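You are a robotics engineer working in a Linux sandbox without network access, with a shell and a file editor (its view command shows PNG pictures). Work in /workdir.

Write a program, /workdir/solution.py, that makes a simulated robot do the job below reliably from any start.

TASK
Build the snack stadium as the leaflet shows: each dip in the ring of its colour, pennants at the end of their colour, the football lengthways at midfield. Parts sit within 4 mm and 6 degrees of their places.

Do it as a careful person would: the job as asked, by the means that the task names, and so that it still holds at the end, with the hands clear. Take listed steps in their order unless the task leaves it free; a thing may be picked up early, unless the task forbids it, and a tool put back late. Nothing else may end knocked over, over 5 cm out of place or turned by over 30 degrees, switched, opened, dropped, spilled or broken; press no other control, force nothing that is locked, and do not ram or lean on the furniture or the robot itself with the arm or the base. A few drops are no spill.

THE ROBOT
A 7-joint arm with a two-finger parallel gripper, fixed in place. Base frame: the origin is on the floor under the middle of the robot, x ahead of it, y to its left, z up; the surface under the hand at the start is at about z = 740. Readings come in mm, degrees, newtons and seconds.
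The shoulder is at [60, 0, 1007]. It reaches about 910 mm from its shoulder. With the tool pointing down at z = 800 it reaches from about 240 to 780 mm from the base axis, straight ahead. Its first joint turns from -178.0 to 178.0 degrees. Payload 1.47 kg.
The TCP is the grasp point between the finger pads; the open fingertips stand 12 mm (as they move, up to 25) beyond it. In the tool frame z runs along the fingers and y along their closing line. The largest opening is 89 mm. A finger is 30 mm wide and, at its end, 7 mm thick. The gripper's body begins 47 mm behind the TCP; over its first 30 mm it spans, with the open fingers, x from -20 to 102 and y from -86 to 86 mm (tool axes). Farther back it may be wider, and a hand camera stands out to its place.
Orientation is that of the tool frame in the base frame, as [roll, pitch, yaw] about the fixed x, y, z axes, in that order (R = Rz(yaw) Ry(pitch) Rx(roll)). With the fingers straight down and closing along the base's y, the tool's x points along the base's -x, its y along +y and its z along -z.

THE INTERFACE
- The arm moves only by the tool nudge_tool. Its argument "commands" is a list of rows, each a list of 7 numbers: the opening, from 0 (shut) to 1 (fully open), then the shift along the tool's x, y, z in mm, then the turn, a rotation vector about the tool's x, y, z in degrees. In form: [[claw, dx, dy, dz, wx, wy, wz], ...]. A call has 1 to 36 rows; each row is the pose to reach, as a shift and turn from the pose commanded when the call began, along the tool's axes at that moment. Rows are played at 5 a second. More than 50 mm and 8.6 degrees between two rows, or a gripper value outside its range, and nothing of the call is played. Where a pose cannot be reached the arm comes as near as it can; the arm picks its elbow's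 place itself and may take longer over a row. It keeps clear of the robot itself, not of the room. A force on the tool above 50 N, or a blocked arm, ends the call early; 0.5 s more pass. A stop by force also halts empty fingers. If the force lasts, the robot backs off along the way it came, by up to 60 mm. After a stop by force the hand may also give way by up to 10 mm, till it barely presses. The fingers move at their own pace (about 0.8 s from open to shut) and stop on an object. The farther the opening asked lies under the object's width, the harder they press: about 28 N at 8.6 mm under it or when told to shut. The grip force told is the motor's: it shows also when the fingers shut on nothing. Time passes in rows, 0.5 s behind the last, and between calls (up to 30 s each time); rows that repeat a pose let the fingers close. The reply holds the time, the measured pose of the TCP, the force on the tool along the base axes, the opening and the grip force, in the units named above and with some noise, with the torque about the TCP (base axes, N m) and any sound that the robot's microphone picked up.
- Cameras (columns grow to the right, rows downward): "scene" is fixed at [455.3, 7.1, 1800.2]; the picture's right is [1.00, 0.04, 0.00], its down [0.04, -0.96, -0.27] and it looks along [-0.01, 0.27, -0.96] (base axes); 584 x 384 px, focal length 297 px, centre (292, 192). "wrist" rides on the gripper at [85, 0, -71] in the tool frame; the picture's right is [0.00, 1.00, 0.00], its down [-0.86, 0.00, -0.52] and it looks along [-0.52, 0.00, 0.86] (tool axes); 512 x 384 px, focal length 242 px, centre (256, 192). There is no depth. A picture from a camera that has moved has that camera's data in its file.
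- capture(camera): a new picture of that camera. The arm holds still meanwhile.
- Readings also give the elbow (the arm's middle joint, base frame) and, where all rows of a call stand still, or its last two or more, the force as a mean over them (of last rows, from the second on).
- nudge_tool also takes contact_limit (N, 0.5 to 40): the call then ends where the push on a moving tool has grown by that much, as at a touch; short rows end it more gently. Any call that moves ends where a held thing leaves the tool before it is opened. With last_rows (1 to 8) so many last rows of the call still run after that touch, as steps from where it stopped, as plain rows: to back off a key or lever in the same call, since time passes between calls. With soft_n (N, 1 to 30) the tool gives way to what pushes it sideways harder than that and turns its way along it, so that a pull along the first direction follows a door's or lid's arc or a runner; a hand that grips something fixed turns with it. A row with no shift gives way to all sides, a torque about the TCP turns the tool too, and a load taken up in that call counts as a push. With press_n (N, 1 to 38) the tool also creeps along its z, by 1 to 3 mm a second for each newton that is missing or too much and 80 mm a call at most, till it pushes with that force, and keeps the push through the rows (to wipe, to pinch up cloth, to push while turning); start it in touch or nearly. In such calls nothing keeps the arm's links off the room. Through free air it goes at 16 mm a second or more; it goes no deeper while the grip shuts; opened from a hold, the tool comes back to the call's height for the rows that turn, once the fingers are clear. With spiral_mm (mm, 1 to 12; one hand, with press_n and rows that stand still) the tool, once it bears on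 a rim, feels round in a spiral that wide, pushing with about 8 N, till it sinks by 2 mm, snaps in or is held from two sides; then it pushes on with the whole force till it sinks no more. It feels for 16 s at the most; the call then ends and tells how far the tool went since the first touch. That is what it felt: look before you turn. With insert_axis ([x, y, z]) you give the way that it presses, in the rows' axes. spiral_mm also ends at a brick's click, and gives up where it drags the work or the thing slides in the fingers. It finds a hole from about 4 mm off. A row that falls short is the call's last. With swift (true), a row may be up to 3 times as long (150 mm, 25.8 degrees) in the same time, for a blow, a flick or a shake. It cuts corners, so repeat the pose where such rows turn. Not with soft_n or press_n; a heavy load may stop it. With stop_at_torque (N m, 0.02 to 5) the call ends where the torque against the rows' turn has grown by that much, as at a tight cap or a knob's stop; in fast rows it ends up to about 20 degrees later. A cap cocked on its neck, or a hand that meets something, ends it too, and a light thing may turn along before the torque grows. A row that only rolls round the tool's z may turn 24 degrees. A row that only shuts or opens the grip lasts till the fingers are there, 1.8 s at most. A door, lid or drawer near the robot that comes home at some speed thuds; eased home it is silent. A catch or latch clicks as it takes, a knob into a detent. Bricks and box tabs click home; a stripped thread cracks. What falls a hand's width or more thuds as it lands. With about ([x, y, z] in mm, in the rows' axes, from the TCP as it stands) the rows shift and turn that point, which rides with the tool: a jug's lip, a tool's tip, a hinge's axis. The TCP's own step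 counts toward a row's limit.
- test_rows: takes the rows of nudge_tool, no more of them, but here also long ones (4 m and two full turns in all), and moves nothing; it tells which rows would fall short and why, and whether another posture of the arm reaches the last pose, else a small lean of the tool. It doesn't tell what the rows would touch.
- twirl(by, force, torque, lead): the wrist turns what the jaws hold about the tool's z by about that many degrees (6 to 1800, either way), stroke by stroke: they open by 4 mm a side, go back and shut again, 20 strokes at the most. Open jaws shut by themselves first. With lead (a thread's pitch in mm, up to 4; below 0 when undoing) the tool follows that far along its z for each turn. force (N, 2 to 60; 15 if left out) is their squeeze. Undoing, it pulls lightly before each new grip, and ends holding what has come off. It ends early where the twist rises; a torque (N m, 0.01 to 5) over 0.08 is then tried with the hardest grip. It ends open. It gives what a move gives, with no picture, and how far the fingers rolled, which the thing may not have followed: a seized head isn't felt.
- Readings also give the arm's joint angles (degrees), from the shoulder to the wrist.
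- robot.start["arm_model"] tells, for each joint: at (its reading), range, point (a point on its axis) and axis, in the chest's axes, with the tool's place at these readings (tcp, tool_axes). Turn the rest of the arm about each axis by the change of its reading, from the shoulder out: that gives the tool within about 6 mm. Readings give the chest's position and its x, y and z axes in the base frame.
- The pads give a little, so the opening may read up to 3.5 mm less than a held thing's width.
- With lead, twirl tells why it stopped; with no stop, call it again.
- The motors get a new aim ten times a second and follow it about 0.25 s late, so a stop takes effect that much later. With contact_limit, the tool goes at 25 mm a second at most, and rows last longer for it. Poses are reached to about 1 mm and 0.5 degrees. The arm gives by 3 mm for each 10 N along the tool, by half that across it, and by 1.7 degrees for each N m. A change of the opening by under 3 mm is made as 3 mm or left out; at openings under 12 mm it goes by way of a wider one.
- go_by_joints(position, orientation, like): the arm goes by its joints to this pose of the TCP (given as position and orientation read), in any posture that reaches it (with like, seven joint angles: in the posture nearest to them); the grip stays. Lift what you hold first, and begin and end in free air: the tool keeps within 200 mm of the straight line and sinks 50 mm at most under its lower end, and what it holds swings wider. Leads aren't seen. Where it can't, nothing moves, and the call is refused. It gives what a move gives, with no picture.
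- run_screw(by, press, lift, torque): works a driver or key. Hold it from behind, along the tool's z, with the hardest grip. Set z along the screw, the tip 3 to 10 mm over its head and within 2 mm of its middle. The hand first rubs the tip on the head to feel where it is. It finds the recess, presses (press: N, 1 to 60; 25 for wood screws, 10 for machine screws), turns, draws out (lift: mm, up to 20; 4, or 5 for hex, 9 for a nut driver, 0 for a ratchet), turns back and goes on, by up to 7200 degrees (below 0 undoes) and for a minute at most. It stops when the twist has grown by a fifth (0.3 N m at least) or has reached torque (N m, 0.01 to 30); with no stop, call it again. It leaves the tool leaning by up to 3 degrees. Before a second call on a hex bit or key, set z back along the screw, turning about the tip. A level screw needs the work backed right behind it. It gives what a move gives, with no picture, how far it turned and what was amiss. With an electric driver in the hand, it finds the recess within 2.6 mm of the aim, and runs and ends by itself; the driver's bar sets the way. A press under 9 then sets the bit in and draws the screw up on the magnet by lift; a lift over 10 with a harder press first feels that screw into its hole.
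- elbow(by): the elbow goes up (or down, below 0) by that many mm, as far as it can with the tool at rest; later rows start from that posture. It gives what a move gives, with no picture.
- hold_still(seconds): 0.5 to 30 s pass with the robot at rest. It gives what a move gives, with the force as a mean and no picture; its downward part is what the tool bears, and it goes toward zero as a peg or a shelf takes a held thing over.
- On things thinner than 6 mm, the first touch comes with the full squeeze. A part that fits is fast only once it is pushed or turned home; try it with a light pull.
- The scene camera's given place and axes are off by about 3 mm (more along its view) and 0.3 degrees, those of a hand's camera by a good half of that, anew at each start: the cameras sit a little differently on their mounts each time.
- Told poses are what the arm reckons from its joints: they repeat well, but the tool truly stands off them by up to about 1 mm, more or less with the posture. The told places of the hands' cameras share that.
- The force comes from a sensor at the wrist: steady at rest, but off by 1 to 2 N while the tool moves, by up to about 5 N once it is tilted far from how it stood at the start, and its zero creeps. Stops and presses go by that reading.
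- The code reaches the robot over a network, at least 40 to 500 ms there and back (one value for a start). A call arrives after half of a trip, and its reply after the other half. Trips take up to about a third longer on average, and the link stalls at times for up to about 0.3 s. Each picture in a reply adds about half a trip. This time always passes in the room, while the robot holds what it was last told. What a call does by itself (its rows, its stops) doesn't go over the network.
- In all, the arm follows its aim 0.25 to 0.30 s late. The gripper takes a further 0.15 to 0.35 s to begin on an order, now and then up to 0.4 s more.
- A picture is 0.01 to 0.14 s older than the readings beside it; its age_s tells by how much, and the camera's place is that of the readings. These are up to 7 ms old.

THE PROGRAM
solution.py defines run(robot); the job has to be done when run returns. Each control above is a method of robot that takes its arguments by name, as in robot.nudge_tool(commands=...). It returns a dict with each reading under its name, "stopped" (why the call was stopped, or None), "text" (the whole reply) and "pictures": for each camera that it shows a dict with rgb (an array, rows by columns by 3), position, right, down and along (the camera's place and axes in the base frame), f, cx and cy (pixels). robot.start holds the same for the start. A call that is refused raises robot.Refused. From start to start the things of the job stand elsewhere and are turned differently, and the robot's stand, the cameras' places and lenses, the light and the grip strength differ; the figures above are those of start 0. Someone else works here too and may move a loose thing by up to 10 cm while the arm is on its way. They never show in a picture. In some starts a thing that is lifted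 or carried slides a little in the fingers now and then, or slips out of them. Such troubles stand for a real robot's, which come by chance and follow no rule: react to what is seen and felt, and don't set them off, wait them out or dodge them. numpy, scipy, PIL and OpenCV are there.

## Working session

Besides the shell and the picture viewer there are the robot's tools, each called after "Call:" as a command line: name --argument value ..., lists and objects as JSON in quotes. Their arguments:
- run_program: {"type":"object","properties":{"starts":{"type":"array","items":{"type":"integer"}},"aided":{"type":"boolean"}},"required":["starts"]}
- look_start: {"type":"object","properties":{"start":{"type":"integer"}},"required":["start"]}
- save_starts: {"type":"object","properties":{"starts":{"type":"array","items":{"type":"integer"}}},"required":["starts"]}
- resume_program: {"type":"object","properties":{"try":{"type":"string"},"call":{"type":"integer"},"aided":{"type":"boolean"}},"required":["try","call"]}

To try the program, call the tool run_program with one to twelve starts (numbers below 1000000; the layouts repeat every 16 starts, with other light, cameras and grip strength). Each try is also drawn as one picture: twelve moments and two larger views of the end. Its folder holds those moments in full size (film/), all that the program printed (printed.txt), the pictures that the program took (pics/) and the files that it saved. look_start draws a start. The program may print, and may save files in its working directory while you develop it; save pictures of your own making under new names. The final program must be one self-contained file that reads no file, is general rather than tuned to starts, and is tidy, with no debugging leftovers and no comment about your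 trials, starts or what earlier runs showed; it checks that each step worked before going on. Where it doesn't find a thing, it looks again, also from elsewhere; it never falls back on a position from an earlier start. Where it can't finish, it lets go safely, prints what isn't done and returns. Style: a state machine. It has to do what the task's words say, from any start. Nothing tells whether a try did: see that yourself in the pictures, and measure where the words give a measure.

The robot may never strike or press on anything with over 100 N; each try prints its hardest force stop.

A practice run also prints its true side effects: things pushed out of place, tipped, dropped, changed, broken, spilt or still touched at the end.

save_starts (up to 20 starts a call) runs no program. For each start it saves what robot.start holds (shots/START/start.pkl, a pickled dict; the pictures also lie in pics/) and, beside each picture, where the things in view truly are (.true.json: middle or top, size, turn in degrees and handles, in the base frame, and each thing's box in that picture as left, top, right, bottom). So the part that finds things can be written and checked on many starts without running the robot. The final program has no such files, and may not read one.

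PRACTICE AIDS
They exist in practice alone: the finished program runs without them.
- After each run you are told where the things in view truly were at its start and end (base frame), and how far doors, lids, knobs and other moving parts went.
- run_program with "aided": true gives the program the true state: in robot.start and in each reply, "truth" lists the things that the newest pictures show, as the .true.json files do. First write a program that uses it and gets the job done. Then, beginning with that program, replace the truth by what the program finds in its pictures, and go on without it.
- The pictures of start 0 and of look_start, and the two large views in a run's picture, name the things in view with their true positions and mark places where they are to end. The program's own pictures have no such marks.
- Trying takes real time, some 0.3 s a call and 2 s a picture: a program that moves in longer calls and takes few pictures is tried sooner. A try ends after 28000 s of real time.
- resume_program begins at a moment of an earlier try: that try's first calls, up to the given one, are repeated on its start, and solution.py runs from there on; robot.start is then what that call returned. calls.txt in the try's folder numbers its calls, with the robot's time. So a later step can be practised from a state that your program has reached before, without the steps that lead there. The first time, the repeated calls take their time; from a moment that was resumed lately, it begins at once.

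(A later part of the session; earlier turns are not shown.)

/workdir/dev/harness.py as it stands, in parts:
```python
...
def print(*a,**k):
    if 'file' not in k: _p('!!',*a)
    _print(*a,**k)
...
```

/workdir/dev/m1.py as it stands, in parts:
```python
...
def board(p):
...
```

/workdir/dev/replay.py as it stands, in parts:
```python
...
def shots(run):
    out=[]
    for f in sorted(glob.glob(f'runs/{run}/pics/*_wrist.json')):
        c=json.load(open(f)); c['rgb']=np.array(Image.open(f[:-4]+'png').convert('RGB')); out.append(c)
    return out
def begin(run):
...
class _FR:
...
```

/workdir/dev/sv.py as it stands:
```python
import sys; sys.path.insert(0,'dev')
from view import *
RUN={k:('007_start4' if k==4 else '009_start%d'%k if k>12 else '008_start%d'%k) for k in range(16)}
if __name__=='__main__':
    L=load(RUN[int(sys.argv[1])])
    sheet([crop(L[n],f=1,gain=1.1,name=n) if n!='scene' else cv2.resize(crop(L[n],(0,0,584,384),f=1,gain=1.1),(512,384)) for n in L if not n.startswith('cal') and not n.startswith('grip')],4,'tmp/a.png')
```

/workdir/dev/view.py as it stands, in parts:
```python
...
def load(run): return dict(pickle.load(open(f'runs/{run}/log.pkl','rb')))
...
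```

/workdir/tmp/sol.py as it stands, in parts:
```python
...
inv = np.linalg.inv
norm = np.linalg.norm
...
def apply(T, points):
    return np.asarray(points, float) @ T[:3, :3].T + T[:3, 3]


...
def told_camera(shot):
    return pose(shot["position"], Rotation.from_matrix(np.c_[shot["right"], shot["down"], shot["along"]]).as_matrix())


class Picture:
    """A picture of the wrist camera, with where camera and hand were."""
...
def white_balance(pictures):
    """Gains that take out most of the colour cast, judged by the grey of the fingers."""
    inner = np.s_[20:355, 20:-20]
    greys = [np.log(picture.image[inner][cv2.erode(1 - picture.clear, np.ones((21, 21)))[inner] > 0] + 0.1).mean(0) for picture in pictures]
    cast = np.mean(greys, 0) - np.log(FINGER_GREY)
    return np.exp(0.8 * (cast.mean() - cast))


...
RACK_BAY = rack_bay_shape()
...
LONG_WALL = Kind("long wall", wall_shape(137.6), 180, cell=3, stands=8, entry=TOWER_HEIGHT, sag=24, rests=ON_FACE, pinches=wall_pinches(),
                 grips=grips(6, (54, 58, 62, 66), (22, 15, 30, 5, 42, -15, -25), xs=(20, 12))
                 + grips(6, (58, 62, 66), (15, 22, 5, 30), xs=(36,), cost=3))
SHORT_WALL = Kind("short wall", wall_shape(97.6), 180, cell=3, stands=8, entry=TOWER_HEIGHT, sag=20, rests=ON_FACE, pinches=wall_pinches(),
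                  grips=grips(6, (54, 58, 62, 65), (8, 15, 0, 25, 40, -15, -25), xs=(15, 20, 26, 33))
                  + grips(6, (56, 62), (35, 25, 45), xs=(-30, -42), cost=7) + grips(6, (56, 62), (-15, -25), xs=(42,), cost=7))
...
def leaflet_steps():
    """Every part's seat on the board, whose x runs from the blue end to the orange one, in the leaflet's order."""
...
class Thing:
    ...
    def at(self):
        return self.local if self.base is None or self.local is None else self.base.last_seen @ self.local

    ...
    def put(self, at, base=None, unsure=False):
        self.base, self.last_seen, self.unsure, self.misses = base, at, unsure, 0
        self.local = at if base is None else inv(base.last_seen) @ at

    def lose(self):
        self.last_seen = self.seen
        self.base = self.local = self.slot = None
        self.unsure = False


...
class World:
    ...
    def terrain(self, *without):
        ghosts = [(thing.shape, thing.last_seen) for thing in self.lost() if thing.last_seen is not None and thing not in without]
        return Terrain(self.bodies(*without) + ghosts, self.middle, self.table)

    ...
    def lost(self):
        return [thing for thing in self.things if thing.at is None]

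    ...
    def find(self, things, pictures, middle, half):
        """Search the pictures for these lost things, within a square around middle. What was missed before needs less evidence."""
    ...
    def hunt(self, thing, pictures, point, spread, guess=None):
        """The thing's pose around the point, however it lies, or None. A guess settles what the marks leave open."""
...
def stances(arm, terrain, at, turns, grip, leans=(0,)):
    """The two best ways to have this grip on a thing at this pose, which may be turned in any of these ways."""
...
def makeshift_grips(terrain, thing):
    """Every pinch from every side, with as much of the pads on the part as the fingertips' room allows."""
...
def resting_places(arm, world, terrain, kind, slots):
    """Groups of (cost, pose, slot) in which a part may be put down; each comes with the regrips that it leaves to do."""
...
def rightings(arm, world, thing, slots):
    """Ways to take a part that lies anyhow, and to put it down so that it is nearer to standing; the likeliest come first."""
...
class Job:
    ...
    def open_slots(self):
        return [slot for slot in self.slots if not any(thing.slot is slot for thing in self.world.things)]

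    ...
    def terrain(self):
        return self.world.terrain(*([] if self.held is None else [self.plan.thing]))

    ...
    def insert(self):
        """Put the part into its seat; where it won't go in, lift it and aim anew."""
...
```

```bash
cd /workdir && python - <<'E'
import cv2,numpy as np
ims=[cv2.imread(f'runs/055_start77/pics/{n}_wrist.png') for n in (451,454,457,464,467,470)]
cv2.imwrite('tmp/o.png',np.vstack([np.hstack(ims[:3]),np.hstack(ims[3:])]))
E
cat src/e_world.py
```

```text
# ---------------------------------------------------------------- what stands where

NOMINAL_TABLE = 740.0
NEAREST, FARTHEST, HIGHEST = 200, 1000, 160
ON_TABLE = (4, 4, 0.6, 0.15, 0.15, 5)


class Thing:
    """One thing. Its pose is kept relative to the board once it stands on it, and is None while it is lost."""

    def __init__(self, kind):
        self.kind, self.shape = kind, kind.shape
        self.base = self.local = self.last_seen = self.slot = None
        self.unsure, self.misses = False, 0

    @property
    def at(self):
        return self.local if self.base is None or self.local is None else self.base.last_seen @ self.local

    @property
    def seen(self):
        return self.last_seen if self.at is None else self.at

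    @property
    def centre(self):
        return self.seen[:3] @ self.shape.middle[:, 3]

    @property
    def tumbled(self):
        return self.at[2, 2] < np.cos(np.radians(9))

    def put(self, at, base=None, unsure=False):
        self.base, self.last_seen, self.unsure, self.misses = base, at, unsure, 0
        self.local = at if base is None else inv(base.last_seen) @ at

    def lose(self):
        self.last_seen = self.seen
        self.base = self.local = self.slot = None
        self.unsure = False


class Terrain:
    """The height of everything on the table, grown by each of three margins."""

    CELL, HALF, MARGINS = 2, 800, (2, 6, 14)

    def __init__(self, bodies, middle, floor):
        self.corner, self.floor = middle[:2] - self.HALF, floor
        heights = np.zeros((2 * self.HALF // self.CELL,) * 2, np.float32)
        for shape, at in bodies:
            for corners, planes in shape.solids:
                cells = self.cells(apply(at, corners))
                grid = lattice(*(range(low, high + 1) for low, high in zip(cells.min(0), cells.max(0))))
                planes = planes @ inv(at)
                slack = 1.0 - (grid * self.CELL + self.corner) @ planes[:, :2].T - planes[:, 3]
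                rising = planes[:, 2] > -1e-3
                top = (slack[:, rising] / planes[rising, 2].clip(1e-3)).min(1)
                foot = (slack[:, ~rising] / planes[~rising, 2]).max(1, initial=-1e9)
                keep = top > np.maximum(foot, floor)
                np.maximum.at(heights, tuple(grid[keep].astype(int).T), top[keep] - 1.0)
        self.maps = [np.maximum(cv2.dilate(heights, cv2.getStructuringElement(cv2.MORPH_ELLIPSE, (margin + 1,) * 2)) + margin, floor + 1)
                     for margin in self.MARGINS]

    def cells(self, points):
        return np.round((points[..., :2] - self.corner) / self.CELL).astype(int).clip(0, 2 * self.HALF // self.CELL - 1)

    def rise(self, points):
        """How far the points would have to rise to keep each margin."""
        i, j = self.cells(points).T
        return [(heights[i, j] - points[:, 2]).max() for heights in self.maps]


class World:
    def __init__(self, slots, middle):
        self.middle, self.ground = middle, shift(*middle)
        self.board, self.rack, self.footprints = Thing(BOARD), [], []
        kinds = sorted((slot.kind for slot in slots), key=lambda kind: -np.ptp(kind.shape.corners, axis=0).max())
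        self.things = [self.board, Thing(LEAFLET), Thing(HOLDER)] + [Thing(kind) for kind in kinds]

    @property
    def table(self):
        return self.ground[2, 3]

    def level(self, T, height=0.0):
        """The pose, set upright at this height over the table."""
        T = inv(self.ground) @ T
        return self.ground @ flat(T[0, 3], T[1, 3], height, bearing(T[:3, 0]))

    def standing(self, thing, at):
        """The nearest pose in which the thing stands upright on the table, on the board or as it is supplied."""
        return self.level(at, min((0, DECK, thing.kind.stands), key=lambda z: abs(self.table + z - at[2, 3])))

    def bodies(self, *without):
        return self.rack + [(thing.shape, thing.at) for thing in self.things if thing.at is not None and thing not in without]

    def terrain(self, *without):
        ghosts = [(thing.shape, thing.last_seen) for thing in self.lost() if thing.last_seen is not None and thing not in without]
        return Terrain(self.bodies(*without) + ghosts, self.middle, self.table)

    def inland(self, points):
        """How far the points lie within the part of the table that is known to be there: that between the things found on it."""
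        sides = ConvexHull(np.concatenate(self.footprints)[:, :2]).equations
        return -(points[..., :2] @ sides[:, :2].T + sides[:, 2]).max(-1)

    def free_spots(self, terrain, shoulder, most=6):
        """Roomy spots within easy reach, each with a cost."""
        grid = self.middle[:2] + lattice(span(-600, 600, 15), span(-600, 600, 15))
        grid = grid[self.inland(grid) > 25]
        empty = (terrain.maps[0] < self.table + 1.5).astype(np.uint8)
        room = terrain.CELL * cv2.distanceTransform(empty, cv2.DIST_L2, 5)[tuple(terrain.cells(grid).T)]
        costs = 0.06 * (100 - room).clip(0) + 0.015 * (abs(norm(grid - shoulder[:2], axis=1) - 470) - 70).clip(0)
        spots = []
        for i in np.argsort(costs):
            if len(spots) < most and all(norm(grid[i] - spot) > 70 for _, spot in spots):
                spots.append((costs[i], grid[i]))
        return spots

    def lost(self):
        return [thing for thing in self.things if thing.at is None]

    def vacant(self, kind, at):
        """Whether such a thing may stand there on the table: in the arm's range, the leaflet behind the board, and in nothing else."""
        radius, points, board = norm(at[:2, 3]), apply(at, kind.shape.skin[::3]), self.board.at
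        if board is not None:
            foot = apply(inv(board), [at[:3, 3]]) * (1, 1, 0) + UP
            if BOARD.shape.depth(foot)[0] > 0 or kind is LEAFLET and radius < norm(board[:2, 3]):
                return False
        return NEAREST < radius < FARTHEST and all((other.depth(apply(inv(there), points)) > -2).mean() < 0.35 for other, there in self.bodies())

    def measure(self, thing, start, pictures, spread=ON_TABLE, reaches=(5, 3, 2, 1.5, 1.5), prior=None):
        """Fit the thing in the pictures; returns the fit and how well its paint matches there."""
        others = self.bodies(thing)
        found = fit(thing.shape, start, pictures, spread, others, reaches=reaches, prior=prior)
        if found.support < 0.75 and found.count >= 25 and 2 <= spread[0] <= 5:
            moves = start @ scatter(x=2 * spread[0], y=2 * spread[1], yaw=4 * bool(thing.kind.period)) @ inv(start)
            start = seek(thing.shape, start if prior is None else prior, pictures, moves, others)
            other = fit(thing.shape, start, pictures, spread, others, reaches=(2.5, 1.5, 1.5))
            found = other if other.support > found.support + 0.1 else found
        if thing.kind in PENNANTS.values() and found.support > 0.3:
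            for start in flag_headings(thing.shape, found.at, pictures, others):
                other = fit(thing.shape, start, pictures, spread, others, reaches=(2.5, 1.5, 1.5))
                found = other if other.support * other.count > (found.support + 0.04) * max(found.count, other.count) else found
        return found, paint_match(thing.shape, found.at, pictures, others)

    def find(self, things, pictures, middle, half):
        """Search the pictures for these lost things, within a square around middle. What was missed before needs less evidence."""
        sweeps = {}
        for kind in dict.fromkeys(thing.kind for thing in things):
            wanted = [thing for thing in things if thing.kind is kind]
            sweep = sweeps.setdefault(kind.cell, Sweep(pictures, middle, half, kind.cell))
            rest = flat(0, 0, self.table + kind.stands, bearing(self.middle) - 90 - kind.period / 2)
            spread = ON_TABLE if kind.cell < 4 else (16, 16, 3, 0.6, 0.6, 20)
            vacant = (pair for pair in sweep.candidates(kind.shape, rest, kind.period) if self.vacant(kind, pair[1]))
            ranked, needed = [], kind.evidence * 0.88 ** min(wanted[0].misses, 2)
            for score, start in islice(vacant, 2 * len(wanted) + 4):
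                start = self.level(start, kind.stands)
                if kind in PENNANTS.values():
                    start = max((start @ turn("z", yaw) for yaw in range(0, 360, 10)),
                                key=lambda T: paint_match(kind.shape, T, pictures))
                found, paint = self.measure(wanted[0], start, pictures, spread, (kind.cell + 2, 4, 3, 2, 1.5))
                if found.support > 0.42 * needed and found.support * paint > 0.2 * needed:
                    ranked.append((score * found.support * paint, found.at))
            for _, at in sorted(ranked, key=lambda entry: -entry[0]):
                if wanted and self.vacant(kind, at):
                    wanted.pop().put(self.level(at, kind.stands))
                    self.footprints.append(apply(at, kind.shape.corners[kind.shape.corners[:, 2] < 3] if kind not in WALLS else [(0, 0, 0)]))
                    if kind in WALLS and len(self.rack) < 4:
                        self.rack.append((RACK_BAY, self.level(at)))

    def hunt(self, thing, pictures, point, spread, guess=None):
        """The thing's pose around the point, however it lies, or None. A guess settles what the marks leave open."""
        if not pictures:
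            return None
        shape, others = thing.shape, self.bodies(thing)
        known = [(other.shape, other.at) for other in self.things
                 if other.at is not None and other is not thing and other.kind not in (BOARD, HOLDER)]
        hunt = Hunt(shape, pictures, known, self.terrain(thing), self.ground if self.board.at is None else self.board.at)

        def merit(found, worth):
            stripes = abs(mark_match(shape, found.at, pictures, others)) if thing.kind in WALLS else 0
            return found.support ** 3 * worth * min(found.count, 300) * (1 + stripes)

        def best_of(starts):
            fits = [fit(shape, start, pictures, (4, 4, 4, 5, 5, 5), others, start @ shape.middle, (3, 2, 1.5, 1.5)) for start in starts]
            return max(zip(fits, hunt.worth(np.array([found.at for found in fits]))), key=lambda pair: merit(*pair))

        found, _ = best_of(hunt.candidates(point, spread) + ([] if guess is None else [guess]))
        lengthways = np.eye(3)[np.ptp(shape.corners, axis=0).argmax()]
        found, worth = best_of([found.at @ shift(*mm * lengthways) for mm in (-8, -4, 0, 4, 8)])
        centre = (found.at @ shape.middle)[:3, 3]
        remote = self.inland(centre) < -250 or norm(centre[:2]) > FARTHEST or centre[2] > self.table + HIGHEST
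        if found.support < 0.5 or found.count < 60 or worth < 0.07 or remote:
            return None
        twins = found.at @ np.array(thing.kind.twins)
        marks = np.array([mark_match(shape, at, pictures, others) for at in twins])
        if thing.kind in WALLS and np.ptp(marks) < 0.15:
            return None
        at = twins[np.argmax(marks + (0 if guess is None else 0.05 * twins[:, :3, 2] @ guess[:3, 2]))]
        standing, over_table = self.standing(thing, at), apply(inv(self.ground) @ at, shape.corners)[:, 2].min()
        return standing if max(gap(standing, at)) < 4 else raised(at, -over_table * (over_table < 2))

    def unmoved(self, thing, pictures):
        """Whether the pictures fail to show that the thing has left its place."""
        found = fit(thing.shape, thing.at, pictures, (1.5, 1.5, 1, 0.3, 0.3, 1.5), self.bodies(thing), reaches=(2.5, 1.5))
        return found.count < 25 or found.support > 0.45

    def confirm(self, thing, pictures):
        """Refresh where the thing stands. False where the pictures show that it is gone, None where they can't tell."""
        standing = self.standing(thing, thing.at)
        if thing.base is not None:
            found, paint = self.measure(thing, thing.at, pictures, (0.6, 0.6, 0.3, 0.2, 0.2, 1.5), (2.5, 1.5, 1.5))
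        elif max(gap(standing, thing.at)) < 4 or not thing.kind.grips:
            found, paint = self.measure(thing, thing.at, pictures, prior=standing)
        else:
            others, frame = self.bodies(thing), shift(*thing.centre)
            found, paint = fit(thing.shape, thing.at, pictures, (1, 1, 0.3, 0.5, 0.5, 1), others, frame), 1
            if found.support < 0.4:
                loose = fit(thing.shape, thing.at, pictures, (2, 2, 2, 2, 2, 2), others, frame, (8, 6, 4, 3, 2, 1.5))
                if loose.support > 0.55 and thing.shape.unlike(loose.at, thing.at) < 4:
                    return None
        if found.count < 25:
            return None
        if found.support < 0.4:
            return False if found.support < 0.25 or paint < 0.3 else None
        thing.put(found.at, thing.base)
        return True
```

View /workdir/tmp/o.png

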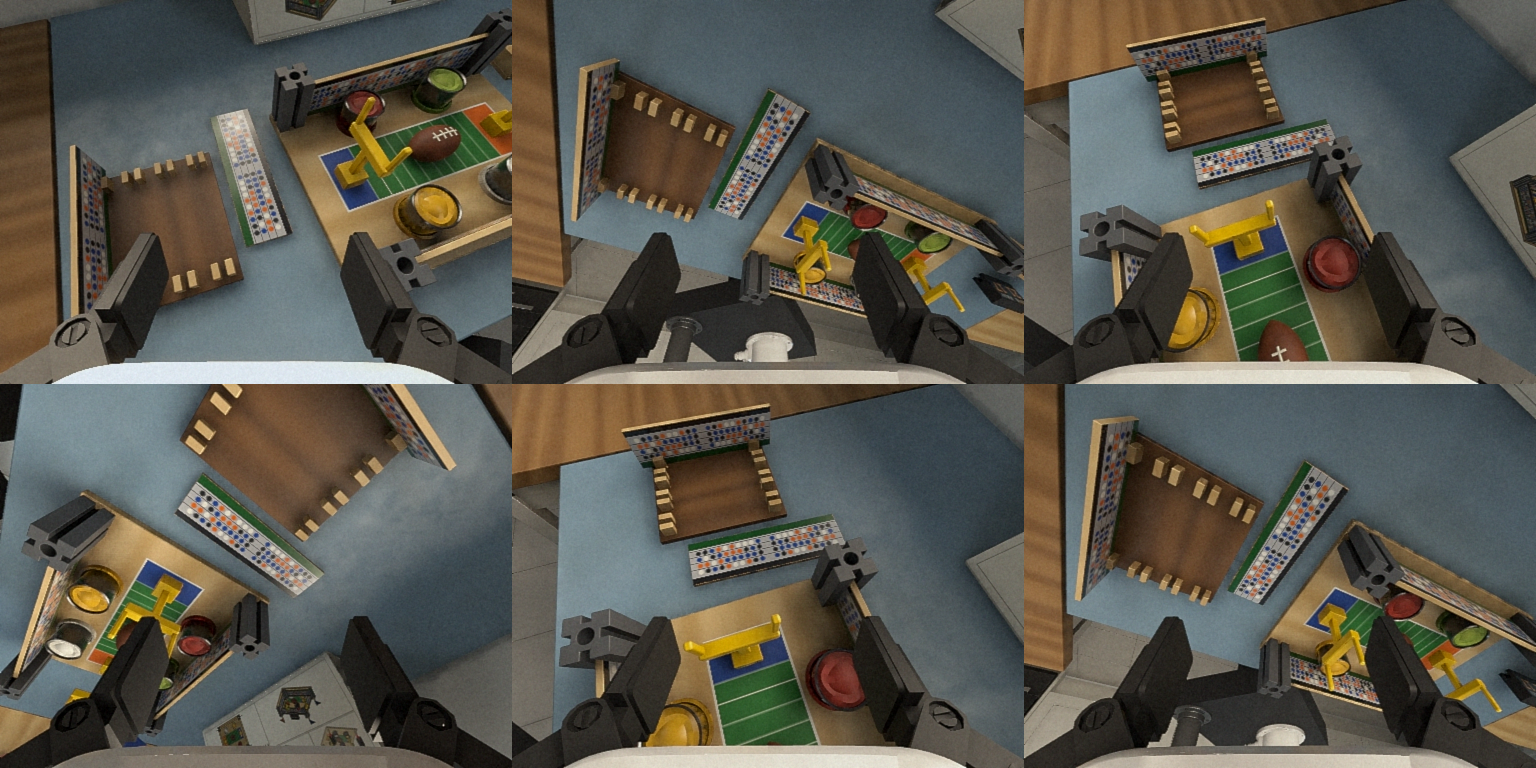

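```bash
cd /workdir && ls dev; cat dev/replay.py; cat dev/harness.py; cat dev/resume.py; cat dev/build.py
```

```text
base.py
build.py
dl.sh
dq.sh
ds.sh
ed.py
ends.py
final_check.py
final_check2.py
g0.py
gv.py
harness.py
inst.py
lib.py
m1.py
m2.py
m3.py
mk.sh
replay.py
resume.py
survey.py
sv.py
truth.py
view.py
xbase.py
import sys,glob,json; sys.path.insert(0,'dev')
from lib import *
from PIL import Image
def shots(run):
    out=[]
    for f in sorted(glob.glob(f'runs/{run}/pics/*_wrist.json')):
        c=json.load(open(f)); c['rgb']=np.array(Image.open(f[:-4]+'png').convert('RGB')); out.append(c)
    return out
def begin(run):
    S=shots(run); st=pickle.load(open('shots/0/start.pkl','rb')); j=Job(_FR(st))
    sc=told_camera(json.load(open(f'runs/{run}/pics/000_scene.json'))); middle=apply(sc,(0,0,(NOMINAL_TABLE-sc[2,3])/sc[2,2]))
    W=World(leaflet_steps(),middle); told=j.arm.told_mount
    def P(c,mount=np.eye(4)):
        tool=told_camera(c)@inv(told); return Picture(c,tool@told@mount,tool,89,G[0])
    G=[np.ones(3)]; G[0]=white_balance([P(c) for c in S[1:12]]); print(run,'gains',G[0]); pics=[P(c) for c in S[1:12]]
    W.find([t for t in W.lost() if t.kind in (BOARD,LEAFLET)],pics,W.middle,600)
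    cal=[P(c) for c in S[12:17]]; fits=[W.measure(W.board,W.measure(W.board,W.board.at,[p],(5,5,5,1,1,2))[0].at,[p],(5,5,5,1,1,2))[0] for p in cal]
    mount,W.ground=calibrate(cal,fits); W.board.put(W.ground)
    return W,[P(c,mount) for c in S[1:17]],[P(c,mount) for c in S[17:28]]
class _FR:
    Refused=Exception
    def __init__(s,st): s.start=st
if __name__=='__main__':
    W,a,b=begin(sys.argv[1])
    m=World.measure
    def mm(self,thing,start,*k,**kw):
        f,p=m(self,thing,start,*k,**kw)
        if thing.kind in WALLS: print('   ',thing.kind.name,start[:2,3].round(),round(bearing(start[:3,0])),'->',f.at[:2,3].round(),round(bearing(f.at[:3,0])),'s%.2f p%.2f n%d'%(f.support,p,f.count))
        return f,p
    World.measure=mm
    for pics in (a,b):
        for t in W.things:
            if t.at is not None and t.base is None and W.confirm(t,pics) is False: print('gone',t.kind.name); t.lose()
        W.find(W.lost(),pics,W.middle,600); print([(t.kind.name,None if t.at is None else t.at[:2,3].round()) for t in W.things if t.kind in WALLS or t.at is None])
# ---- development harness
import pickle as _pk, time as _tm, traceback as _tb
np.set_printoptions(precision=2, suppress=True, linewidth=200)
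_LOG=[]; _ST={'state':'','job':None,'t':0}; _out=open('debug.txt','w')
def _p(*a): print('%6.1f'%_ST['t'],*a,file=_out,flush=True)
class _R:
    def __init__(s,r): s.r=r; s.start=r.start; s.Refused=r.Refused; s.n=0
    def __getattr__(s,name):
        def call(**kw):
            a=getattr(s.r,name)(**kw); s.n+=1; _ST['t']=a.get('time',_ST['t']); j=_ST['job']
            if name=='capture':
                c=a['pictures'][kw['camera']]
                _LOG.append(dict(kind='pic',n=s.n,t=_ST['t'],state=_ST['state'],shot=dict(c,rgb=cv2.imencode('.png',c['rgb'])[1]),truth=a.get('truth'),pos=j.arm.at[:3,3],opening=j.arm.opening,gains=j.arm.gains,mount=j.arm.mount,told=j.arm.told_mount,held=j.held,table=j.world.table,
                    cur=j.world.things.index(j.plan.thing) if j.plan else None,things=[(t.kind.name,t.at,t.slot is not None) for t in j.world.things]))
                _p('   pic',len(_LOG)-1,'call',s.n)
            elif name=='test_rows':
                if a.get('would fall short'): _p('   test:',a['text'][:200])
            elif name=='nudge_tool':
                extra=[l for l in a['text'].split('\n') if l.split(':')[0] not in('time','position','orientation','ft_force','ft_torque','opening','grasp_force','joint angles','elbow','chest position','chest axes','mean force',"joints allow a turn about the tool's z of")]
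                if _ST['state'] in('insert','grasp','release','set_down') or extra:
                    e=''
                    if j.held is not None and _ST['state'] in('insert','set_down'):
                        T=pose(a['position'],Rotation.from_euler('xyz',a['orientation'],degrees=True).as_matrix()); e=untwist(inv(j.target())@T@j.held)
                        e=str(e)+' F%s M%s'%(j.target()[:3,:3].T@a['ft_force'],j.target()[:3,:3].T@a['ft_torque'])
                    else: e='z%.1f F%s M%s'%(a['position'][2],a['ft_force'],a['ft_torque'])
                    _p('   c%d'%s.n,len(kw['commands']),''.join(k[:2]+str(round(v,1)) for k,v in kw.items() if k not in('commands','insert_axis')),e,'w%.1f g%.0f'%(a['opening'],a['grasp_force']),' | '.join(extra).replace('the force on the tool changed by as much as was asked; the commanded pose now lies on the row\'s line, as far along as the tool got','TOUCH')[:250])
            return a
        return call
import copy as _cp, os as _os
_SN={}
def _snap(j,name):
    W=j.world; pl=j.plan; ix=W.things.index
    if j.arm.robot.n not in _SN or name not in('finish',): _SN[j.arm.robot.n]=dict(state=name,aim=j.arm.aim,claw=j.arm.claw,gains=j.arm.gains,mount=j.arm.mount,told=j.arm.told_mount,shoulder=j.arm.shoulder,ground=W.ground,middle=W.middle,
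      things=[(None if t.base is None else ix(t.base),t.local,t.last_seen,None if t.slot is None else j.slots.index(t.slot)) for t in W.things],
      plan=None if pl is None else (ix(pl.thing),j.slots.index(pl.slot),(pl.grip.tool,pl.grip.width,pl.grip.cost),vars(pl.pick),vars(pl.place),pl.grip.makeshift,pl.rest),unsure=[t.unsure for t in W.things],footprints=W.footprints,held=j.held,source=j.source,calibrated=j.calibrated,rack=[T for _,T in W.rack])
def _restore(robot,d):
    st=dict(robot.start); st.update(d['start']); robot=_R(robot); robot.start=dict(d['start'],**{k:v for k,v in robot.start.items() if k not in('pictures','arm_model')}); robot.n=d['n']
    j=Job(robot); W=j.world; j.arm.aim,j.arm.claw,j.arm.mount,j.arm.told_mount,j.arm.shoulder=d['aim'],d['claw'],d['mount'],d['told'],d['shoulder']; W.ground,W.middle=d['ground'],d['middle']
    for t,(b,l,s,k) in zip(W.things,d['things']): t.base,t.local,t.last_seen,t.slot=None if b is None else W.things[b],l,s,None if k is None else j.slots[k]
    if d['plan']: a,b,g,p,q,m,r=(*d['plan'],False,None)[:7]; j.plan=Plan(0,W.things[a],j.slots[b],Grip(*g,m),Stance(**p),Stance(**q),r)
    for t,u in zip(W.things,d.get('unsure',[])): t.unsure=u
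    j.arm.gains=d.get('gains',np.ones(3))
    W.footprints=d.get('footprints') or d['feet']
    W.rack=[(RACK_BAY,T) for T in d.get('rack',[])]; j.held,j.source,j.calibrated,j.surveys=d['held'],d['source'],d['calibrated'],1; _ST['job']=j
    return j
_STOP=lambda j,name: False
def _wrap(name):
    f=getattr(Job,name)
    def g(self):
        _snap(self,name)
        if _STOP(self,name): return State.END
        _ST['state']=name; _ST['job']=self; t0=_tm.process_time(); _p(name.upper(),'call',self.arm.robot.n,*([np.round(self.arm.joints).astype(int)] if name in('choose','unwind','release') else []))
        try: r=f(self)
        except (Interrupted,self.arm.robot.Refused): raise
        except Exception: _p('!! CRASH',_tb.format_exc()); raise
        pl=self.plan
        if name=='choose' and r is State.APPROACH:
            _p('  ',pl.slot,'cost %.1f grip %.1f pick %.1f place %.1f open %d/%d'%(pl.cost,pl.grip.cost,pl.pick.cost,pl.place.cost,pl.pick.opening,pl.place.opening),'at',pl.grip.tool[:3,3],'w',round(pl.grip.width),'REST %s u%s'%(pl.rest[:3,3].round(),pl.rest[:3,2]) if pl.rest is not None else '','back',pl.pick.back,pl.place.back,'pick',self.arm.polar(self.pick_pose()).round(),'place',self.arm.polar(self.target()@pl.grip.tool).round(),'cpu %.1f'%(_tm.process_time()-t0))
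        if name in('survey','search','locate'): _p('   lost',[t.kind.name for t in self.world.lost()],'cpu %.1f'%(_tm.process_time()-t0))
        if name=='calibrate': _p('   mount',untwist(self.arm.mount),'table',self.world.table,'gains',self.arm.gains)
        if name=='verify' and pl.thing.at is not None: _p('   placed',pl.thing.kind.name,untwist(inv(self.world.board.at@pl.slot.seat@pl.place.turned)@pl.thing.at),'OK' if pl.thing.slot else 'BAD')
        if name=='inspect':
            for t in self.world.things:
                if t.slot: _p('   final',t.kind.name,np.round(self.misplacement(t,t.slot),1))
        return r
    setattr(Job,name,g)
for _s in State:
    if _s is not State.END: _wrap(_s.name.lower())
_measure=World.measure
def _m(self,thing,start,*a,**k):
    f,p=_measure(self,thing,start,*a,**k); j=_ST['job']
    if _ST['state'] not in('survey','locate') and (f.count>=25 and f.support<.45 or _ST['state'] in('verify','align','inspect','search') or j.plan and thing is j.plan.thing): _p('     fit',thing.kind.name,'s%.2f p%.2f n%d'%(f.support,p,f.count),untwist(inv(start)@f.at))
    return f,p
World.measure=_m
_mh=Job.measure_held
def _h(self,picture):
    k=self.plan.thing.kind; h=self.held; r=_mh(self,picture); f=fit(k.shape,picture.tool@h,[picture],(1,.6,1,.2,.5,k.wobble),frame=picture.tool,reaches=(3,2,1.5,1.5)); _p('     held s%.2f n%d'%(f.support,f.count),untwist(inv(picture.tool)@f.at@inv(h)),'SLID %s'%untwist(inv(h)@self.held) if max(gap(h,self.held))>.01 else ''); return r
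Job.measure_held=_h
_hunt=World.hunt
def _hu(self,thing,pictures,point,spread,guess=None):
    t0=_tm.process_time(); T=_hunt(self,thing,pictures,point,spread,guess)
    _p('     hunt',thing.kind.name,spread,'pics',len(pictures),None if T is None else '%s u%s marks %s'%((T@thing.shape.middle)[:3,3].round(1),T[:3,2],np.round([mark_match(thing.shape,T@w,pictures,self.bodies(thing)) for w in thing.kind.twins[:2]],2)),'cpu %.0f'%(_tm.process_time()-t0),[(np.round(q['centre'],1).tolist(),q.get('tilt')) for q in (_LOG[-1]['truth'] or []) if T is not None and norm(q['centre']-(T@thing.shape.middle)[:3,3])<25]); return T
World.hunt=_hu
_print=print
def print(*a,**k):
    if 'file' not in k: _p('!!',*a)
    _print(*a,**k)
def run(robot):
    try:
        if '_RESUME' in globals(): j=_restore(robot,_RESUME); _go(j,State[_RESUME['state'].upper()])
        else: Job(_R(robot)).work()
    except Exception: print(_tb.format_exc())
    finally: _pk.dump(_LOG,open('log.pkl','wb')); _pk.dump(_SN,open('snaps.pkl','wb'))
def _go(j,state): j.work(state)
"""usage: resume.py RUN CALL [extra.py]: builds solution.py that carries on from that snapshot"""
import sys,pickle,base64,zlib,re; sys.path.insert(0,'dev'); import build, numpy as np
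run,n=sys.argv[1],int(sys.argv[2]); d=pickle.load(open(f'runs/{run}/snaps.pkl','rb'))[n]
s=pickle.load(open('shots/0/start.pkl','rb'))
s={k:v for k,v in s.items() if k!='truth'}
for c in s['pictures'].values(): c['rgb']=np.zeros_like(c['rgb'])
from lib import feet
if not d.get('footprints'): d['feet']=feet(run)
d['start']=s; d['n']=n
t=build.text()+'\n\n'+open('dev/harness.py').read()+'\nimport base64,zlib\n_RESUME=_pk.loads(zlib.decompress(base64.b64decode(%r)))\n'%base64.b64encode(zlib.compress(pickle.dumps(d)))
for f in sys.argv[3:]: t+='\n'+open(f).read()
open('solution.py','w').write(t); compile(t,'solution.py','exec'); print('resume',d['state'],n)
import glob,sys
def text(upto='z'):
    fs=['src/_head.py']+sorted(f for f in glob.glob('src/[a-z]*.py') if f[4]<=upto)
    return '\n\n\n'.join(open(f).read().strip('\n') for f in fs)+'\n'
if __name__=='__main__':
    t=text()
    for extra in sys.argv[1:]: t+='\n\n'+open(extra).read()
    open('solution.py','w').write(t); compile(t,'solution.py','exec'); print(t.count('\n'),'lines')
```

```bash
cd /workdir && cat src/f_arm.py; grep -n "def rack_bay_shape" -A22 src/b_shapes.py; grep -n "def hand_shape" -B22 -A32 src/b_shapes.py
```

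```text
# ---------------------------------------------------------------- the arm

FULL_OPENING = 89.0
WRIST_BEHIND, WRIST_ASIDE, ARM_LENGTH = 247.0, 76.0, 648.0


class Interrupted(Exception):
    """A move ended before its goal."""


def eased(curve, mm, degrees):
    """Poses along curve(0..1) that start and end gently and lie no farther apart than this."""
    probes = [curve(s) for s in np.linspace(0, 1, 17)]
    steps = np.array([gap(a, b) for a, b in zip(probes, probes[1:])]) / (mm, degrees)
    way = np.r_[0, np.cumsum(steps.max(1) + 1e-6)]
    t = np.linspace(0, 1, int(np.ceil(1.5 * way[-1])) + 1)[1:]
    return [curve(s) for s in np.interp(way[-1] * (t - np.sin(2 * np.pi * t) / (4 * np.pi)), way, np.linspace(0, 1, 17))]


def straight(start, goal, mm=30, degrees=6):
    step = untwist(inv(start) @ goal)
    return eased(lambda s: start @ twist(s * step), mm, degrees)


def spaced(start, poses):
    """The poses, with more between those that lie too far apart for a row."""
    result = []
    for a, b in zip([start] + poses, poses):
        step = untwist(inv(a) @ b)
        count = int(max(norm(step[:3]) / 47, norm(step[3:]) / 7.7)) + 1
        result += [a @ twist(step * (k + 1) / count) for k in range(count)]
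    return result


class Arm:
    def __init__(self, robot):
        self.robot = robot
        self.read(robot.start)
        self.aim, self.claw, self.idle = self.at, self.opening, self.force
        self.shoulder = robot.start["chest position"] + np.array(robot.start["arm_model"]["point"][1]) @ np.array(robot.start["chest axes"])
        self.told_mount = inv(self.at) @ told_camera(robot.start["pictures"]["wrist"])
        self.mount, self.gains = np.eye(4), np.ones(3)

    def read(self, reply):
        self.at = pose(reply["position"], Rotation.from_euler("xyz", reply["orientation"], degrees=True).as_matrix())
        self.opening, self.stopped, self.joints = reply["opening"], reply["stopped"], reply["joint angles"]
        self.force, self.torque = np.array(reply["ft_force"]), np.array(reply["ft_torque"])

    def rows(self, poses):
        """The poses as rows from the aim; their rotation vectors run on smoothly past a half turn."""
        steps = [np.zeros(6)]
        for T in poses:
            step = untwist(inv(self.aim) @ T)
            other = np.r_[step[:3], step[3:] - 360 * unit(step[3:])]
            steps.append(min(step, other, key=lambda option: norm(option - steps[-1])))
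        return [[float(np.clip(self.claw / FULL_OPENING, 0, 1)), *step.tolist()] for step in steps[1:]]

    def play(self, poses, touch=None):
        """Run through the poses. Returns whether a push of touch newtons ended the move."""
        limits, poses = {} if touch is None else {"contact_limit": touch}, spaced(self.aim, poses)
        while poses:
            count = next((i for i, T in enumerate(poses[:36]) if i and gap(self.aim, T)[1] > 165), 36)
            part, poses = poses[:count], poses[count:]
            self.read(self.robot.nudge_tool(commands=self.rows(part), **limits))
            if touch and "as much as was asked" in (self.stopped or ""):
                way = [a @ twist(s * untwist(inv(a) @ b)) for a, b in zip([self.aim] + part, part) for s in np.linspace(0, 1, 16)]
                self.aim = min(way, key=lambda T: np.hypot(*gap(T, self.at)))
                return True
            distance, angle = gap(self.at, part[-1])
            if self.stopped or distance > 8 or angle > 3:
                self.aim = self.at
                raise Interrupted(self.stopped or "the arm fell short")
            self.aim = part[-1]
        return False

    def press(self, newtons, seconds):
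        """Creep straight down till the push is this strong, and give way to what pushes sideways."""
        rows = self.rows([self.aim] * int(min(5 * seconds, 36)))
        self.read(self.robot.nudge_tool(commands=rows, press_n=max(1.0, float(newtons + self.idle[2])), insert_axis=(-self.aim[2, :3]).tolist(),
                                        soft_n=1 + min(float(norm(self.idle[:2])), 5)))
        self.aim = self.at

    def settle(self, poses):
        """Run through the poses in free air and come to rest; the reading then trims the reckoned aim."""
        self.play(poses + poses[-1:] * 3)
        error, self.idle = untwist(inv(self.aim) @ self.at), self.force
        self.aim = self.aim @ twist(error * (1.0 if norm(error[:3]) > 1.5 else 0.4))

    def rest(self):
        self.play([self.aim] * 3)

    def set_jaws(self, opening):
        self.claw = opening
        self.play([self.aim] * 4)

    @property
    def wound(self):
        """Whether upper arm or forearm have rolled far over, or the wrist has bent the other way."""
        return abs(self.joints[2]) > 60 or abs(self.joints[4]) > 90 or self.joints[5] < 0

    def straighten(self, goal):
        """Go by the joints to the goal, into the plain posture."""
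        angles = Rotation.from_matrix(goal[:3, :3]).as_euler("xyz", degrees=True)
        like = [float(self.polar(goal)[0]), -15, 0, 115, 0, 80, 0]
        self.read(self.robot.go_by_joints(position=goal[:3, 3].tolist(), orientation=angles.tolist(), like=like))
        self.aim = self.at

    def look(self):
        """A wrist picture, placed by the hand's own reading so that what is seen and what is done agree."""
        shot = self.robot.capture(camera="wrist")["pictures"]["wrist"]
        tool = pose(self.at[:3, 3], (told_camera(shot) @ inv(self.told_mount))[:3, :3])
        return Picture(shot, tool @ self.told_mount @ self.mount, tool, self.opening, self.gains)

    def polar(self, T):
        """Azimuth, radius and height about the shoulder, spin from the outward direction, and the hand's lean."""
        hand, offset = T @ FLIP, T[:3, 3] - self.shoulder
        lean = swing(hand[2, :3], UP)
        spin = wrap(bearing((hand @ inv(lean))[:3, 0]) - bearing(offset))
        return np.r_[bearing(offset), norm(offset[:2]), T[2, 3], spin, untwist(lean)[3:5]]

    def unpolar(self, q):
        return flat(*self.shoulder[:2], q[2], q[0]) @ flat(q[1], 0, 0, q[3]) @ twist(np.r_[0, 0, 0, q[4:], 0]) @ FLIP

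    def slack(self, T):
        """How much reach is to spare at this pose."""
        d = apply(inv(T), self.shoulder) + (0, 0, WRIST_BEHIND)
        return ARM_LENGTH - np.hypot(d[2], norm(d[:2]) - WRIST_ASIDE)

    def wrist_room(self, T):
        """How much room is to spare between the wrist and the robot's own column."""
        return (apply(T, (0, 0, -WRIST_BEHIND)) - self.shoulder)[:2] @ unit((T[:3, 3] - self.shoulder)[:2]) - 150

    def route(self, start, goal, terrain, points, lowest, margin=8, pace=42):
        """Up, round the shoulder and down, so that the points (tool frame) pass over everything. The last joint turns the way that it can."""
        a, b = self.polar(start), self.polar(goal)
        if start is self.aim and abs(a[3]) > 120 and a[3] * self.joints[6] > 0:
            a[3] -= 360 * np.sign(a[3])
        s = np.linspace(0, 1, 41)
        needs = []
        for q in a + np.outer(s, b - a):
            placed = apply(self.unpolar(q), points)
            needs.append(q[2] + max(0, terrain.rise(placed)[-1] + margin, lowest - placed[:, 2].min()))
        needs = np.maximum(needs, np.maximum(np.r_[needs[1:], 0], np.r_[0, needs[:-1]]))
        heights = np.minimum(np.maximum.accumulate(needs), np.maximum.accumulate(needs[::-1])[::-1])
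        heights = (heights - abs(s - s[:, None]) * max(gap(start, goal)[0], 100)).max(1)

        def over(t):
            q = a + t * (b - a)
            q[2] = np.interp(t, s, heights)
            return self.unpolar(q)

        return straight(start, over(0), 0.7 * pace) + eased(over, pace, 7.5) + straight(over(1), goal, 0.7 * pace)

    def reaches(self, poses):
        """Whether the robot says that it can follow these poses."""
        chosen = [poses[round(i)] for i in np.linspace(0, len(poses) - 1, min(36, len(poses)))]
        try:
            return not self.robot.test_rows(commands=self.rows(chosen)).get("would fall short")
        except self.robot.Refused:
            return False
275:def rack_bay_shape():
276-    """The stretch of the rack that bears one wall."""
277-    s = Shape()
278-    s.box(80, 20, 0, 7.5)
279-    for x, y in lattice([-70, 70], [-8, 8]):
280-        s.box(7, 3.7, 7.5, 24, x, y)
281-    return s
282-
283-
284-def leaflet_shape():
285-    s = Shape(8)
286-    sheet = apply(turn("x", 60), rectangle(210, 148.5, 0, 0, 148.5))
287-    s.loop(sheet)
288-    s.solid(sheet, sheet[:2] * (1, 1, 0))
289-    for up in span(15, 280, 45):
290-        s.paint("paper", span(-195, 195, 15), [up * 0.5], [up * 0.866])
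291-    for up in span(15, 280, 90):
292-        s.paint("paper", [-235, 235], [up * 0.5], [up * 0.866], -0.5)
293-    s.paint("paper", span(-195, 195, 15), [-15], [0], -2)
294-    return s
295-
296-
297-WRIST = np.concatenate([circle(r, z, n=60) for r, z in ((100, -207), (124, -247), (100, -290))])
299-
300-def fingertip(opening):
301-    """How far the fingertips stand beyond the TCP."""
302-    return np.sqrt(3025 - (opening / 2 - 9) ** 2) - 29.9
303-
304-
305-def fingers_shape(opening):
306-    """Fingers and their links in the tool frame."""
307-    s = Shape(5)
308-    tip, pad = fingertip(opening), opening / 2
309-    elbow = np.interp(opening, [12, 89], [58, 86]), np.interp(opening, [12, 50, 89], [-42, -50, -68])
310-    for side in (1, -1):
311-        def level(half, y0, y1, z):
312-            return rectangle(half, (y1 - y0) / 2, z, 0, side * (y0 + y1) / 2)
313-        s.solid(level(15, pad, pad + 7, tip), level(15, pad, pad + 7, tip - 13))
314-        s.solid(level(15, pad, pad + 13, tip - 13), level(15, pad, pad + 13, tip - 40))
315-        s.solid(level(15, pad + 2, pad + 13, tip - 40), level(15, pad + 2, pad + 33, tip - 58), level(15, pad + 2, pad + 33, tip - 68))
316-        s.solid(level(8, pad + 20, pad + 33, tip - 56), level(8, 30, elbow[0], elbow[1] + 4), level(8, 30, elbow[0], elbow[1] - 15))
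317-    return s
318-
319-
320-@lru_cache(None)
321:def hand_shape(opening):
322-    """Fingers, body, wrist and camera in the tool frame."""
323-    s = fingers_shape(opening)
324-    s.box(21, 50, -78, -47, edges=False)
325-    s.box(47, 50, -150, -78, -9, edges=False)
326-    s.box(48, 48, -200, -150, edges=False)
327-    s.box(17, 14, -98, -65, 91, edges=False)
328-    s.skin = np.r_[s.skin, WRIST]
329-    return s
```

```bash
cd /workdir && cat dev/lib.py | head -40; ls tmp/*.py | tr '\n' ' '; cat > tmp/r77.py <<'E'
import sys; sys.path.insert(0,'dev')
import replay
from replay import *
run='055_start77'
W,a,b=begin(run)
W.find(W.lost(),a,W.middle,600)
print([(t.kind.name,None if t.at is None else t.at[:2,3].round()) for t in W.things])
S=shots(run); mount=inv(told_camera(S[1]))@a[0].camera
st=pickle.load(open('shots/0/start.pkl','rb')); told=Job(replay._FR(st)).arm.told_mount
gains=white_balance([Picture(c,told_camera(c),told_camera(c)@inv(told),89,np.ones(3)) for c in S[1:12]])
pics=[]
for n in (464,467,470,474,477):
    f=f'runs/{run}/pics/{n}_wrist.json'; c=json.load(open(f)); c['rgb']=np.array(Image.open(f[:-4]+'png').convert('RGB'))
    pics.append(Picture(c,told_camera(c)@mount,told_camera(c)@inv(told),89,gains))
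slots=leaflet_steps(); used=set()
for s in slots:
    if s.step<=5 or s.kind is LONG_WALL:
        t=next(t for t in W.things if t.kind is s.kind and id(t) not in used); used.add(id(t)); t.put(W.board.at@s.seat,W.board); t.slot=s
sw=sorted((t for t in W.things if t.kind is SHORT_WALL),key=lambda t:norm(t.at[:2,3]-(230,533)))
t=sw[0]; t.lose(); t.last_seen=None
T=W.hunt(t,pics,np.array([230,533,W.table]),25); print(T@t.shape.middle); t.put(T)
pickle.dump(dict(ground=W.ground,middle=W.middle,rack=[T for _,T in W.rack],feet=W.footprints,things=[(t.kind.name,t.at,t.slot and slots.index(t.slot)) for t in W.things],cur=W.things.index(t),other=W.things.index(sw[1])),open('tmp/w77.pkl','wb'))
E
timeout 550 python tmp/r77.py
```

```text
import sys,pickle,time; sys.path.insert(0,'dev'); sys.path.insert(0,'tmp')
import build
open('tmp/sol.py','w').write(build.text())
from sol import *
from sv import RUN,load,sheet,crop
np.set_printoptions(precision=2,suppress=True,linewidth=170)
def pic(c,mount=np.eye(4),name=''):
    return Picture(c) if c['rgb'].shape[1]!=512 else Picture(c,mount,c['at'],c['opening'])
def draw(p,bodies,others=(),box=None,k=2,gain=1.3,pad=12,maxs=640):
    uvs=[visible_edges(s,T,p,[b for b in list(bodies)+list(others) if b[1] is not T])[1] for s,T in bodies]; uv=np.concatenate(uvs)
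    if box=='auto' and len(uv):
        lo=np.maximum(uv.min(0)-pad,0).astype(int); hi=(uv.max(0)+pad).astype(int); k=min(8,maxs/(hi-lo).max())
    else: lo=np.array([0,0]); hi=np.array(p.image.shape[1::-1])
    im=np.clip(p.image[lo[1]:hi[1],lo[0]:hi[0],::-1]*gain,0,255).astype(np.uint8); im=cv2.resize(im,None,fx=k,fy=k,interpolation=cv2.INTER_CUBIC)
    for u in (uv-lo+.5)*k-.5: cv2.circle(im,tuple(np.round(u).astype(int)),1 if k>1.5 else 0,(255,0,255),-1)
    return im
def dims(make,par,free,views,reaches=(3,2,1.5,1.5,1.2),refit=None):
    """views: list of [pictures, T, others]; refit: spread for the pose of each view"""
    par=dict(par)
    for reach in reaches:
        s=make(**par); S=[make(**dict(par,**{k:par[k]+1e-3})) for k in free]; H=np.eye(len(free))*.05; g=np.zeros(len(free)); res=[]
        for v in views:
            if len(v)==3: v.append(v[1])
            if refit is not None: v[1]=fit(s,v[1],v[0],refit,v[2],reaches=(reach,),prior=v[3]).at
            T=v[1]; JJ=[];RR=[];WW=[]
            for p in v[0]:
                pts,uv,n=visible_edges(s,T,p,v[2])
                if not len(pts): continue
                e=apply(inv(T),p.eye); P0=apply(T,s.outline(e)[0]); idx=norm(P0[None]-pts[:,None],axis=2).argmin(1)
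                o,st=nearest_edges(p,uv,n,reach); cols=[]
                for q in S:
                    P1=apply(T,q.outline(e)[0]); j=idx if len(P1)==len(P0) else None
                    if j is None: raise Exception('count')
                    cols.append(((p.project(P1[j])-uv)*n).sum(1)*1e3)
                if refit is not None:
                    for i in range(6): cols.append(((p.project(apply(T@twist(np.eye(6)[i]*1e-3)@inv(T),pts))-uv)*n).sum(1)*1e3)
                JJ.append(np.array(cols).T); RR.append(o); WW.append(np.clip((st-2)/12,0,1)/(1+(o/(.4*reach))**2)**2); res+=list(o[st>8])
            if not JJ: continue
            J,r,w=map(np.concatenate,(JJ,RR,WW)); h=J.T@(J*w[:,None]); b=J.T@(w*r); m=len(free)
            if refit is not None:
tmp/a1.py tmp/a2.py tmp/a3.py tmp/a4.py tmp/a5.py tmp/b1.py tmp/b2.py tmp/b3.py tmp/b4.py tmp/b5.py tmp/b6.py tmp/c1.py tmp/c2.py tmp/c3.py tmp/c4.py tmp/c5.py tmp/clean_043.py tmp/clean_050.py tmp/clean_055.py tmp/cov.py tmp/d1.py tmp/d2.py tmp/d3.py tmp/d4.py tmp/d5.py tmp/d6.py tmp/d7.py tmp/drop1.py tmp/drop2.py tmp/dv.py tmp/e1.py tmp/e2.py tmp/e3.py tmp/f1.py tmp/h1.py tmp/h2.py tmp/h3.py tmp/h9.py tmp/hc.py tmp/hs.py tmp/hs2.py tmp/i1.py tmp/i2.py tmp/i3.py tmp/i4.py tmp/lf.py tmp/lf2.py tmp/loc.py tmp/p1.py tmp/pf.py tmp/probe.py tmp/probe2.py tmp/r1.py tmp/r2.py tmp/r3.py tmp/r4.py tmp/rack.py tmp/sol.py tmp/st.py tmp/stop1.py tmp/stop2.py tmp/stop3.py tmp/stop_walls.py tmp/sum.py tmp/t1.py tmp/t10.py tmp/t2.py tmp/t3.py tmp/t4.py tmp/t5.py tmp/t6.py tmp/t7.py tmp/t8.py tmp/t9.py tmp/tw.py tmp/v.py tmp/v2.py tmp/w.py tmp/w1.py tmp/w2.py tmp/watch.py tmp/x1.py tmp/y1.py tmp/y2.py tmp/y3.py tmp/y4.py tmp/y5.py 055_start77 gains [0.96 0.98 1.07]
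[('board', array([350., 330.])), ('leaflet', array([604., 477.])), ('pennant holder', array([620., 179.])), ('long wall', array([156., 547.])), ('long wall', array([131., 577.])), ('short wall', array([ 76., 636.])), ('short wall', array([103., 606.])), ('goal post', array([676., 266.])), ('goal post', array([615., 338.])), ('scoreboard', array([588., 107.])), ('blue pennant', array([633., 162.])), ('orange pennant', array([607., 196.])), ('orange pennant', array([658., 129.])), ('blue pennant', array([581., 229.])), ('tower', array([157., 451.])), ('tower', array([ 81., 386.])), ('tower', array([242., 523.])), ('tower', array([464., 478.])), ('football', array([633., -27.])), ('red dip', array([504., 157.])), ('green dip', array([432., 104.])), ('yellow dip', array([541.,  62.])), ('white dip', array([483., -45.]))]
[[  0.75  -0.     0.66 231.47]
 [  0.66   0.    -0.75 533.87]
 [  0.     1.     0.   743.35]
 [  0.     0.     0.     1.  ]]
```

```bash
cd /workdir && cat > tmp/p77.py <<'E'
import sys; sys.path.insert(0,'dev')
from replay import *
import replay
def scene(other_placed=False):
    d=pickle.load(open('tmp/w77.pkl','rb')); st=pickle.load(open('shots/0/start.pkl','rb')); j=Job(replay._FR(st)); W=j.world
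    W.ground,W.middle,W.footprints=d['ground'],d['middle'],d['feet']; W.rack=[(RACK_BAY,T) for T in d['rack']]
    for t,(n,at,k) in zip(W.things,d['things']):
        assert t.kind.name==n
        t.put(at,W.board if k is not None else None); t.slot=None if k is None else j.slots[k]
    if other_placed:
        s=[s for s in j.open_slots() if s.kind is SHORT_WALL][1]; o=W.things[d['other']]; o.put(W.board.at@s.seat,W.board); o.slot=s
    return j,W.things[d['cur']]
if __name__=='__main__':
  for op in (False,True):
    j,t=scene(op); W=j.world; arm=j.arm; ter=W.terrain(t); slots=[s for s in j.open_slots() if s.kind is SHORT_WALL]
    print('rack in wall frame',[apply(inv(t.at)@T,[(-80,-20,0),(80,-20,0),(-80,20,0),(80,20,0)]).round(1)[:,[0,2]].tolist() for _,T in W.rack])
    G=list(makeshift_grips(ter,t)); print(len(G),'grips; pickable',sum(bool(stances(arm,ter,t.at,[tu],g)) for tu,g in G))
    for r,p in resting_places(arm,W,ter,t.kind,slots): print(' group',r,len(p))
    t0=time.time(); R=list(islice(rightings(arm,W,t,slots),60)); print(len(R),'plans %.1fs'%(time.time()-t0))
E
python tmp/p77.py
```

```text
rack in wall frame [[[32.8, -91.0], [-127.2, -89.2], [33.2, -51.0], [-126.8, -49.2]], [[32.3, -51.5], [-127.7, -49.7], [32.8, -11.5], [-127.2, -9.7]], [[32.0, -131.4], [-128.0, -129.5], [32.5, -91.4], [-127.5, -89.5]], [[31.3, -171.8], [-128.7, -169.9], [31.8, -131.8], [-128.2, -129.9]]]
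48 grips; pickable 0
 group 0 17
 group 0 17
 group 2 72
 group 2 72
0 plans 3.5s
rack in wall frame [[[32.8, -91.0], [-127.2, -89.2], [33.2, -51.0], [-126.8, -49.2]], [[32.3, -51.5], [-127.7, -49.7], [32.8, -11.5], [-127.2, -9.7]], [[32.0, -131.4], [-128.0, -129.5], [32.5, -91.4], [-127.5, -89.5]], [[31.3, -171.8], [-128.7, -169.9], [31.8, -131.8], [-128.2, -129.9]]]
48 grips; pickable 0
 group 0 27
 group 0 27
 group 2 72
 group 2 72
0 plans 2.9s
```

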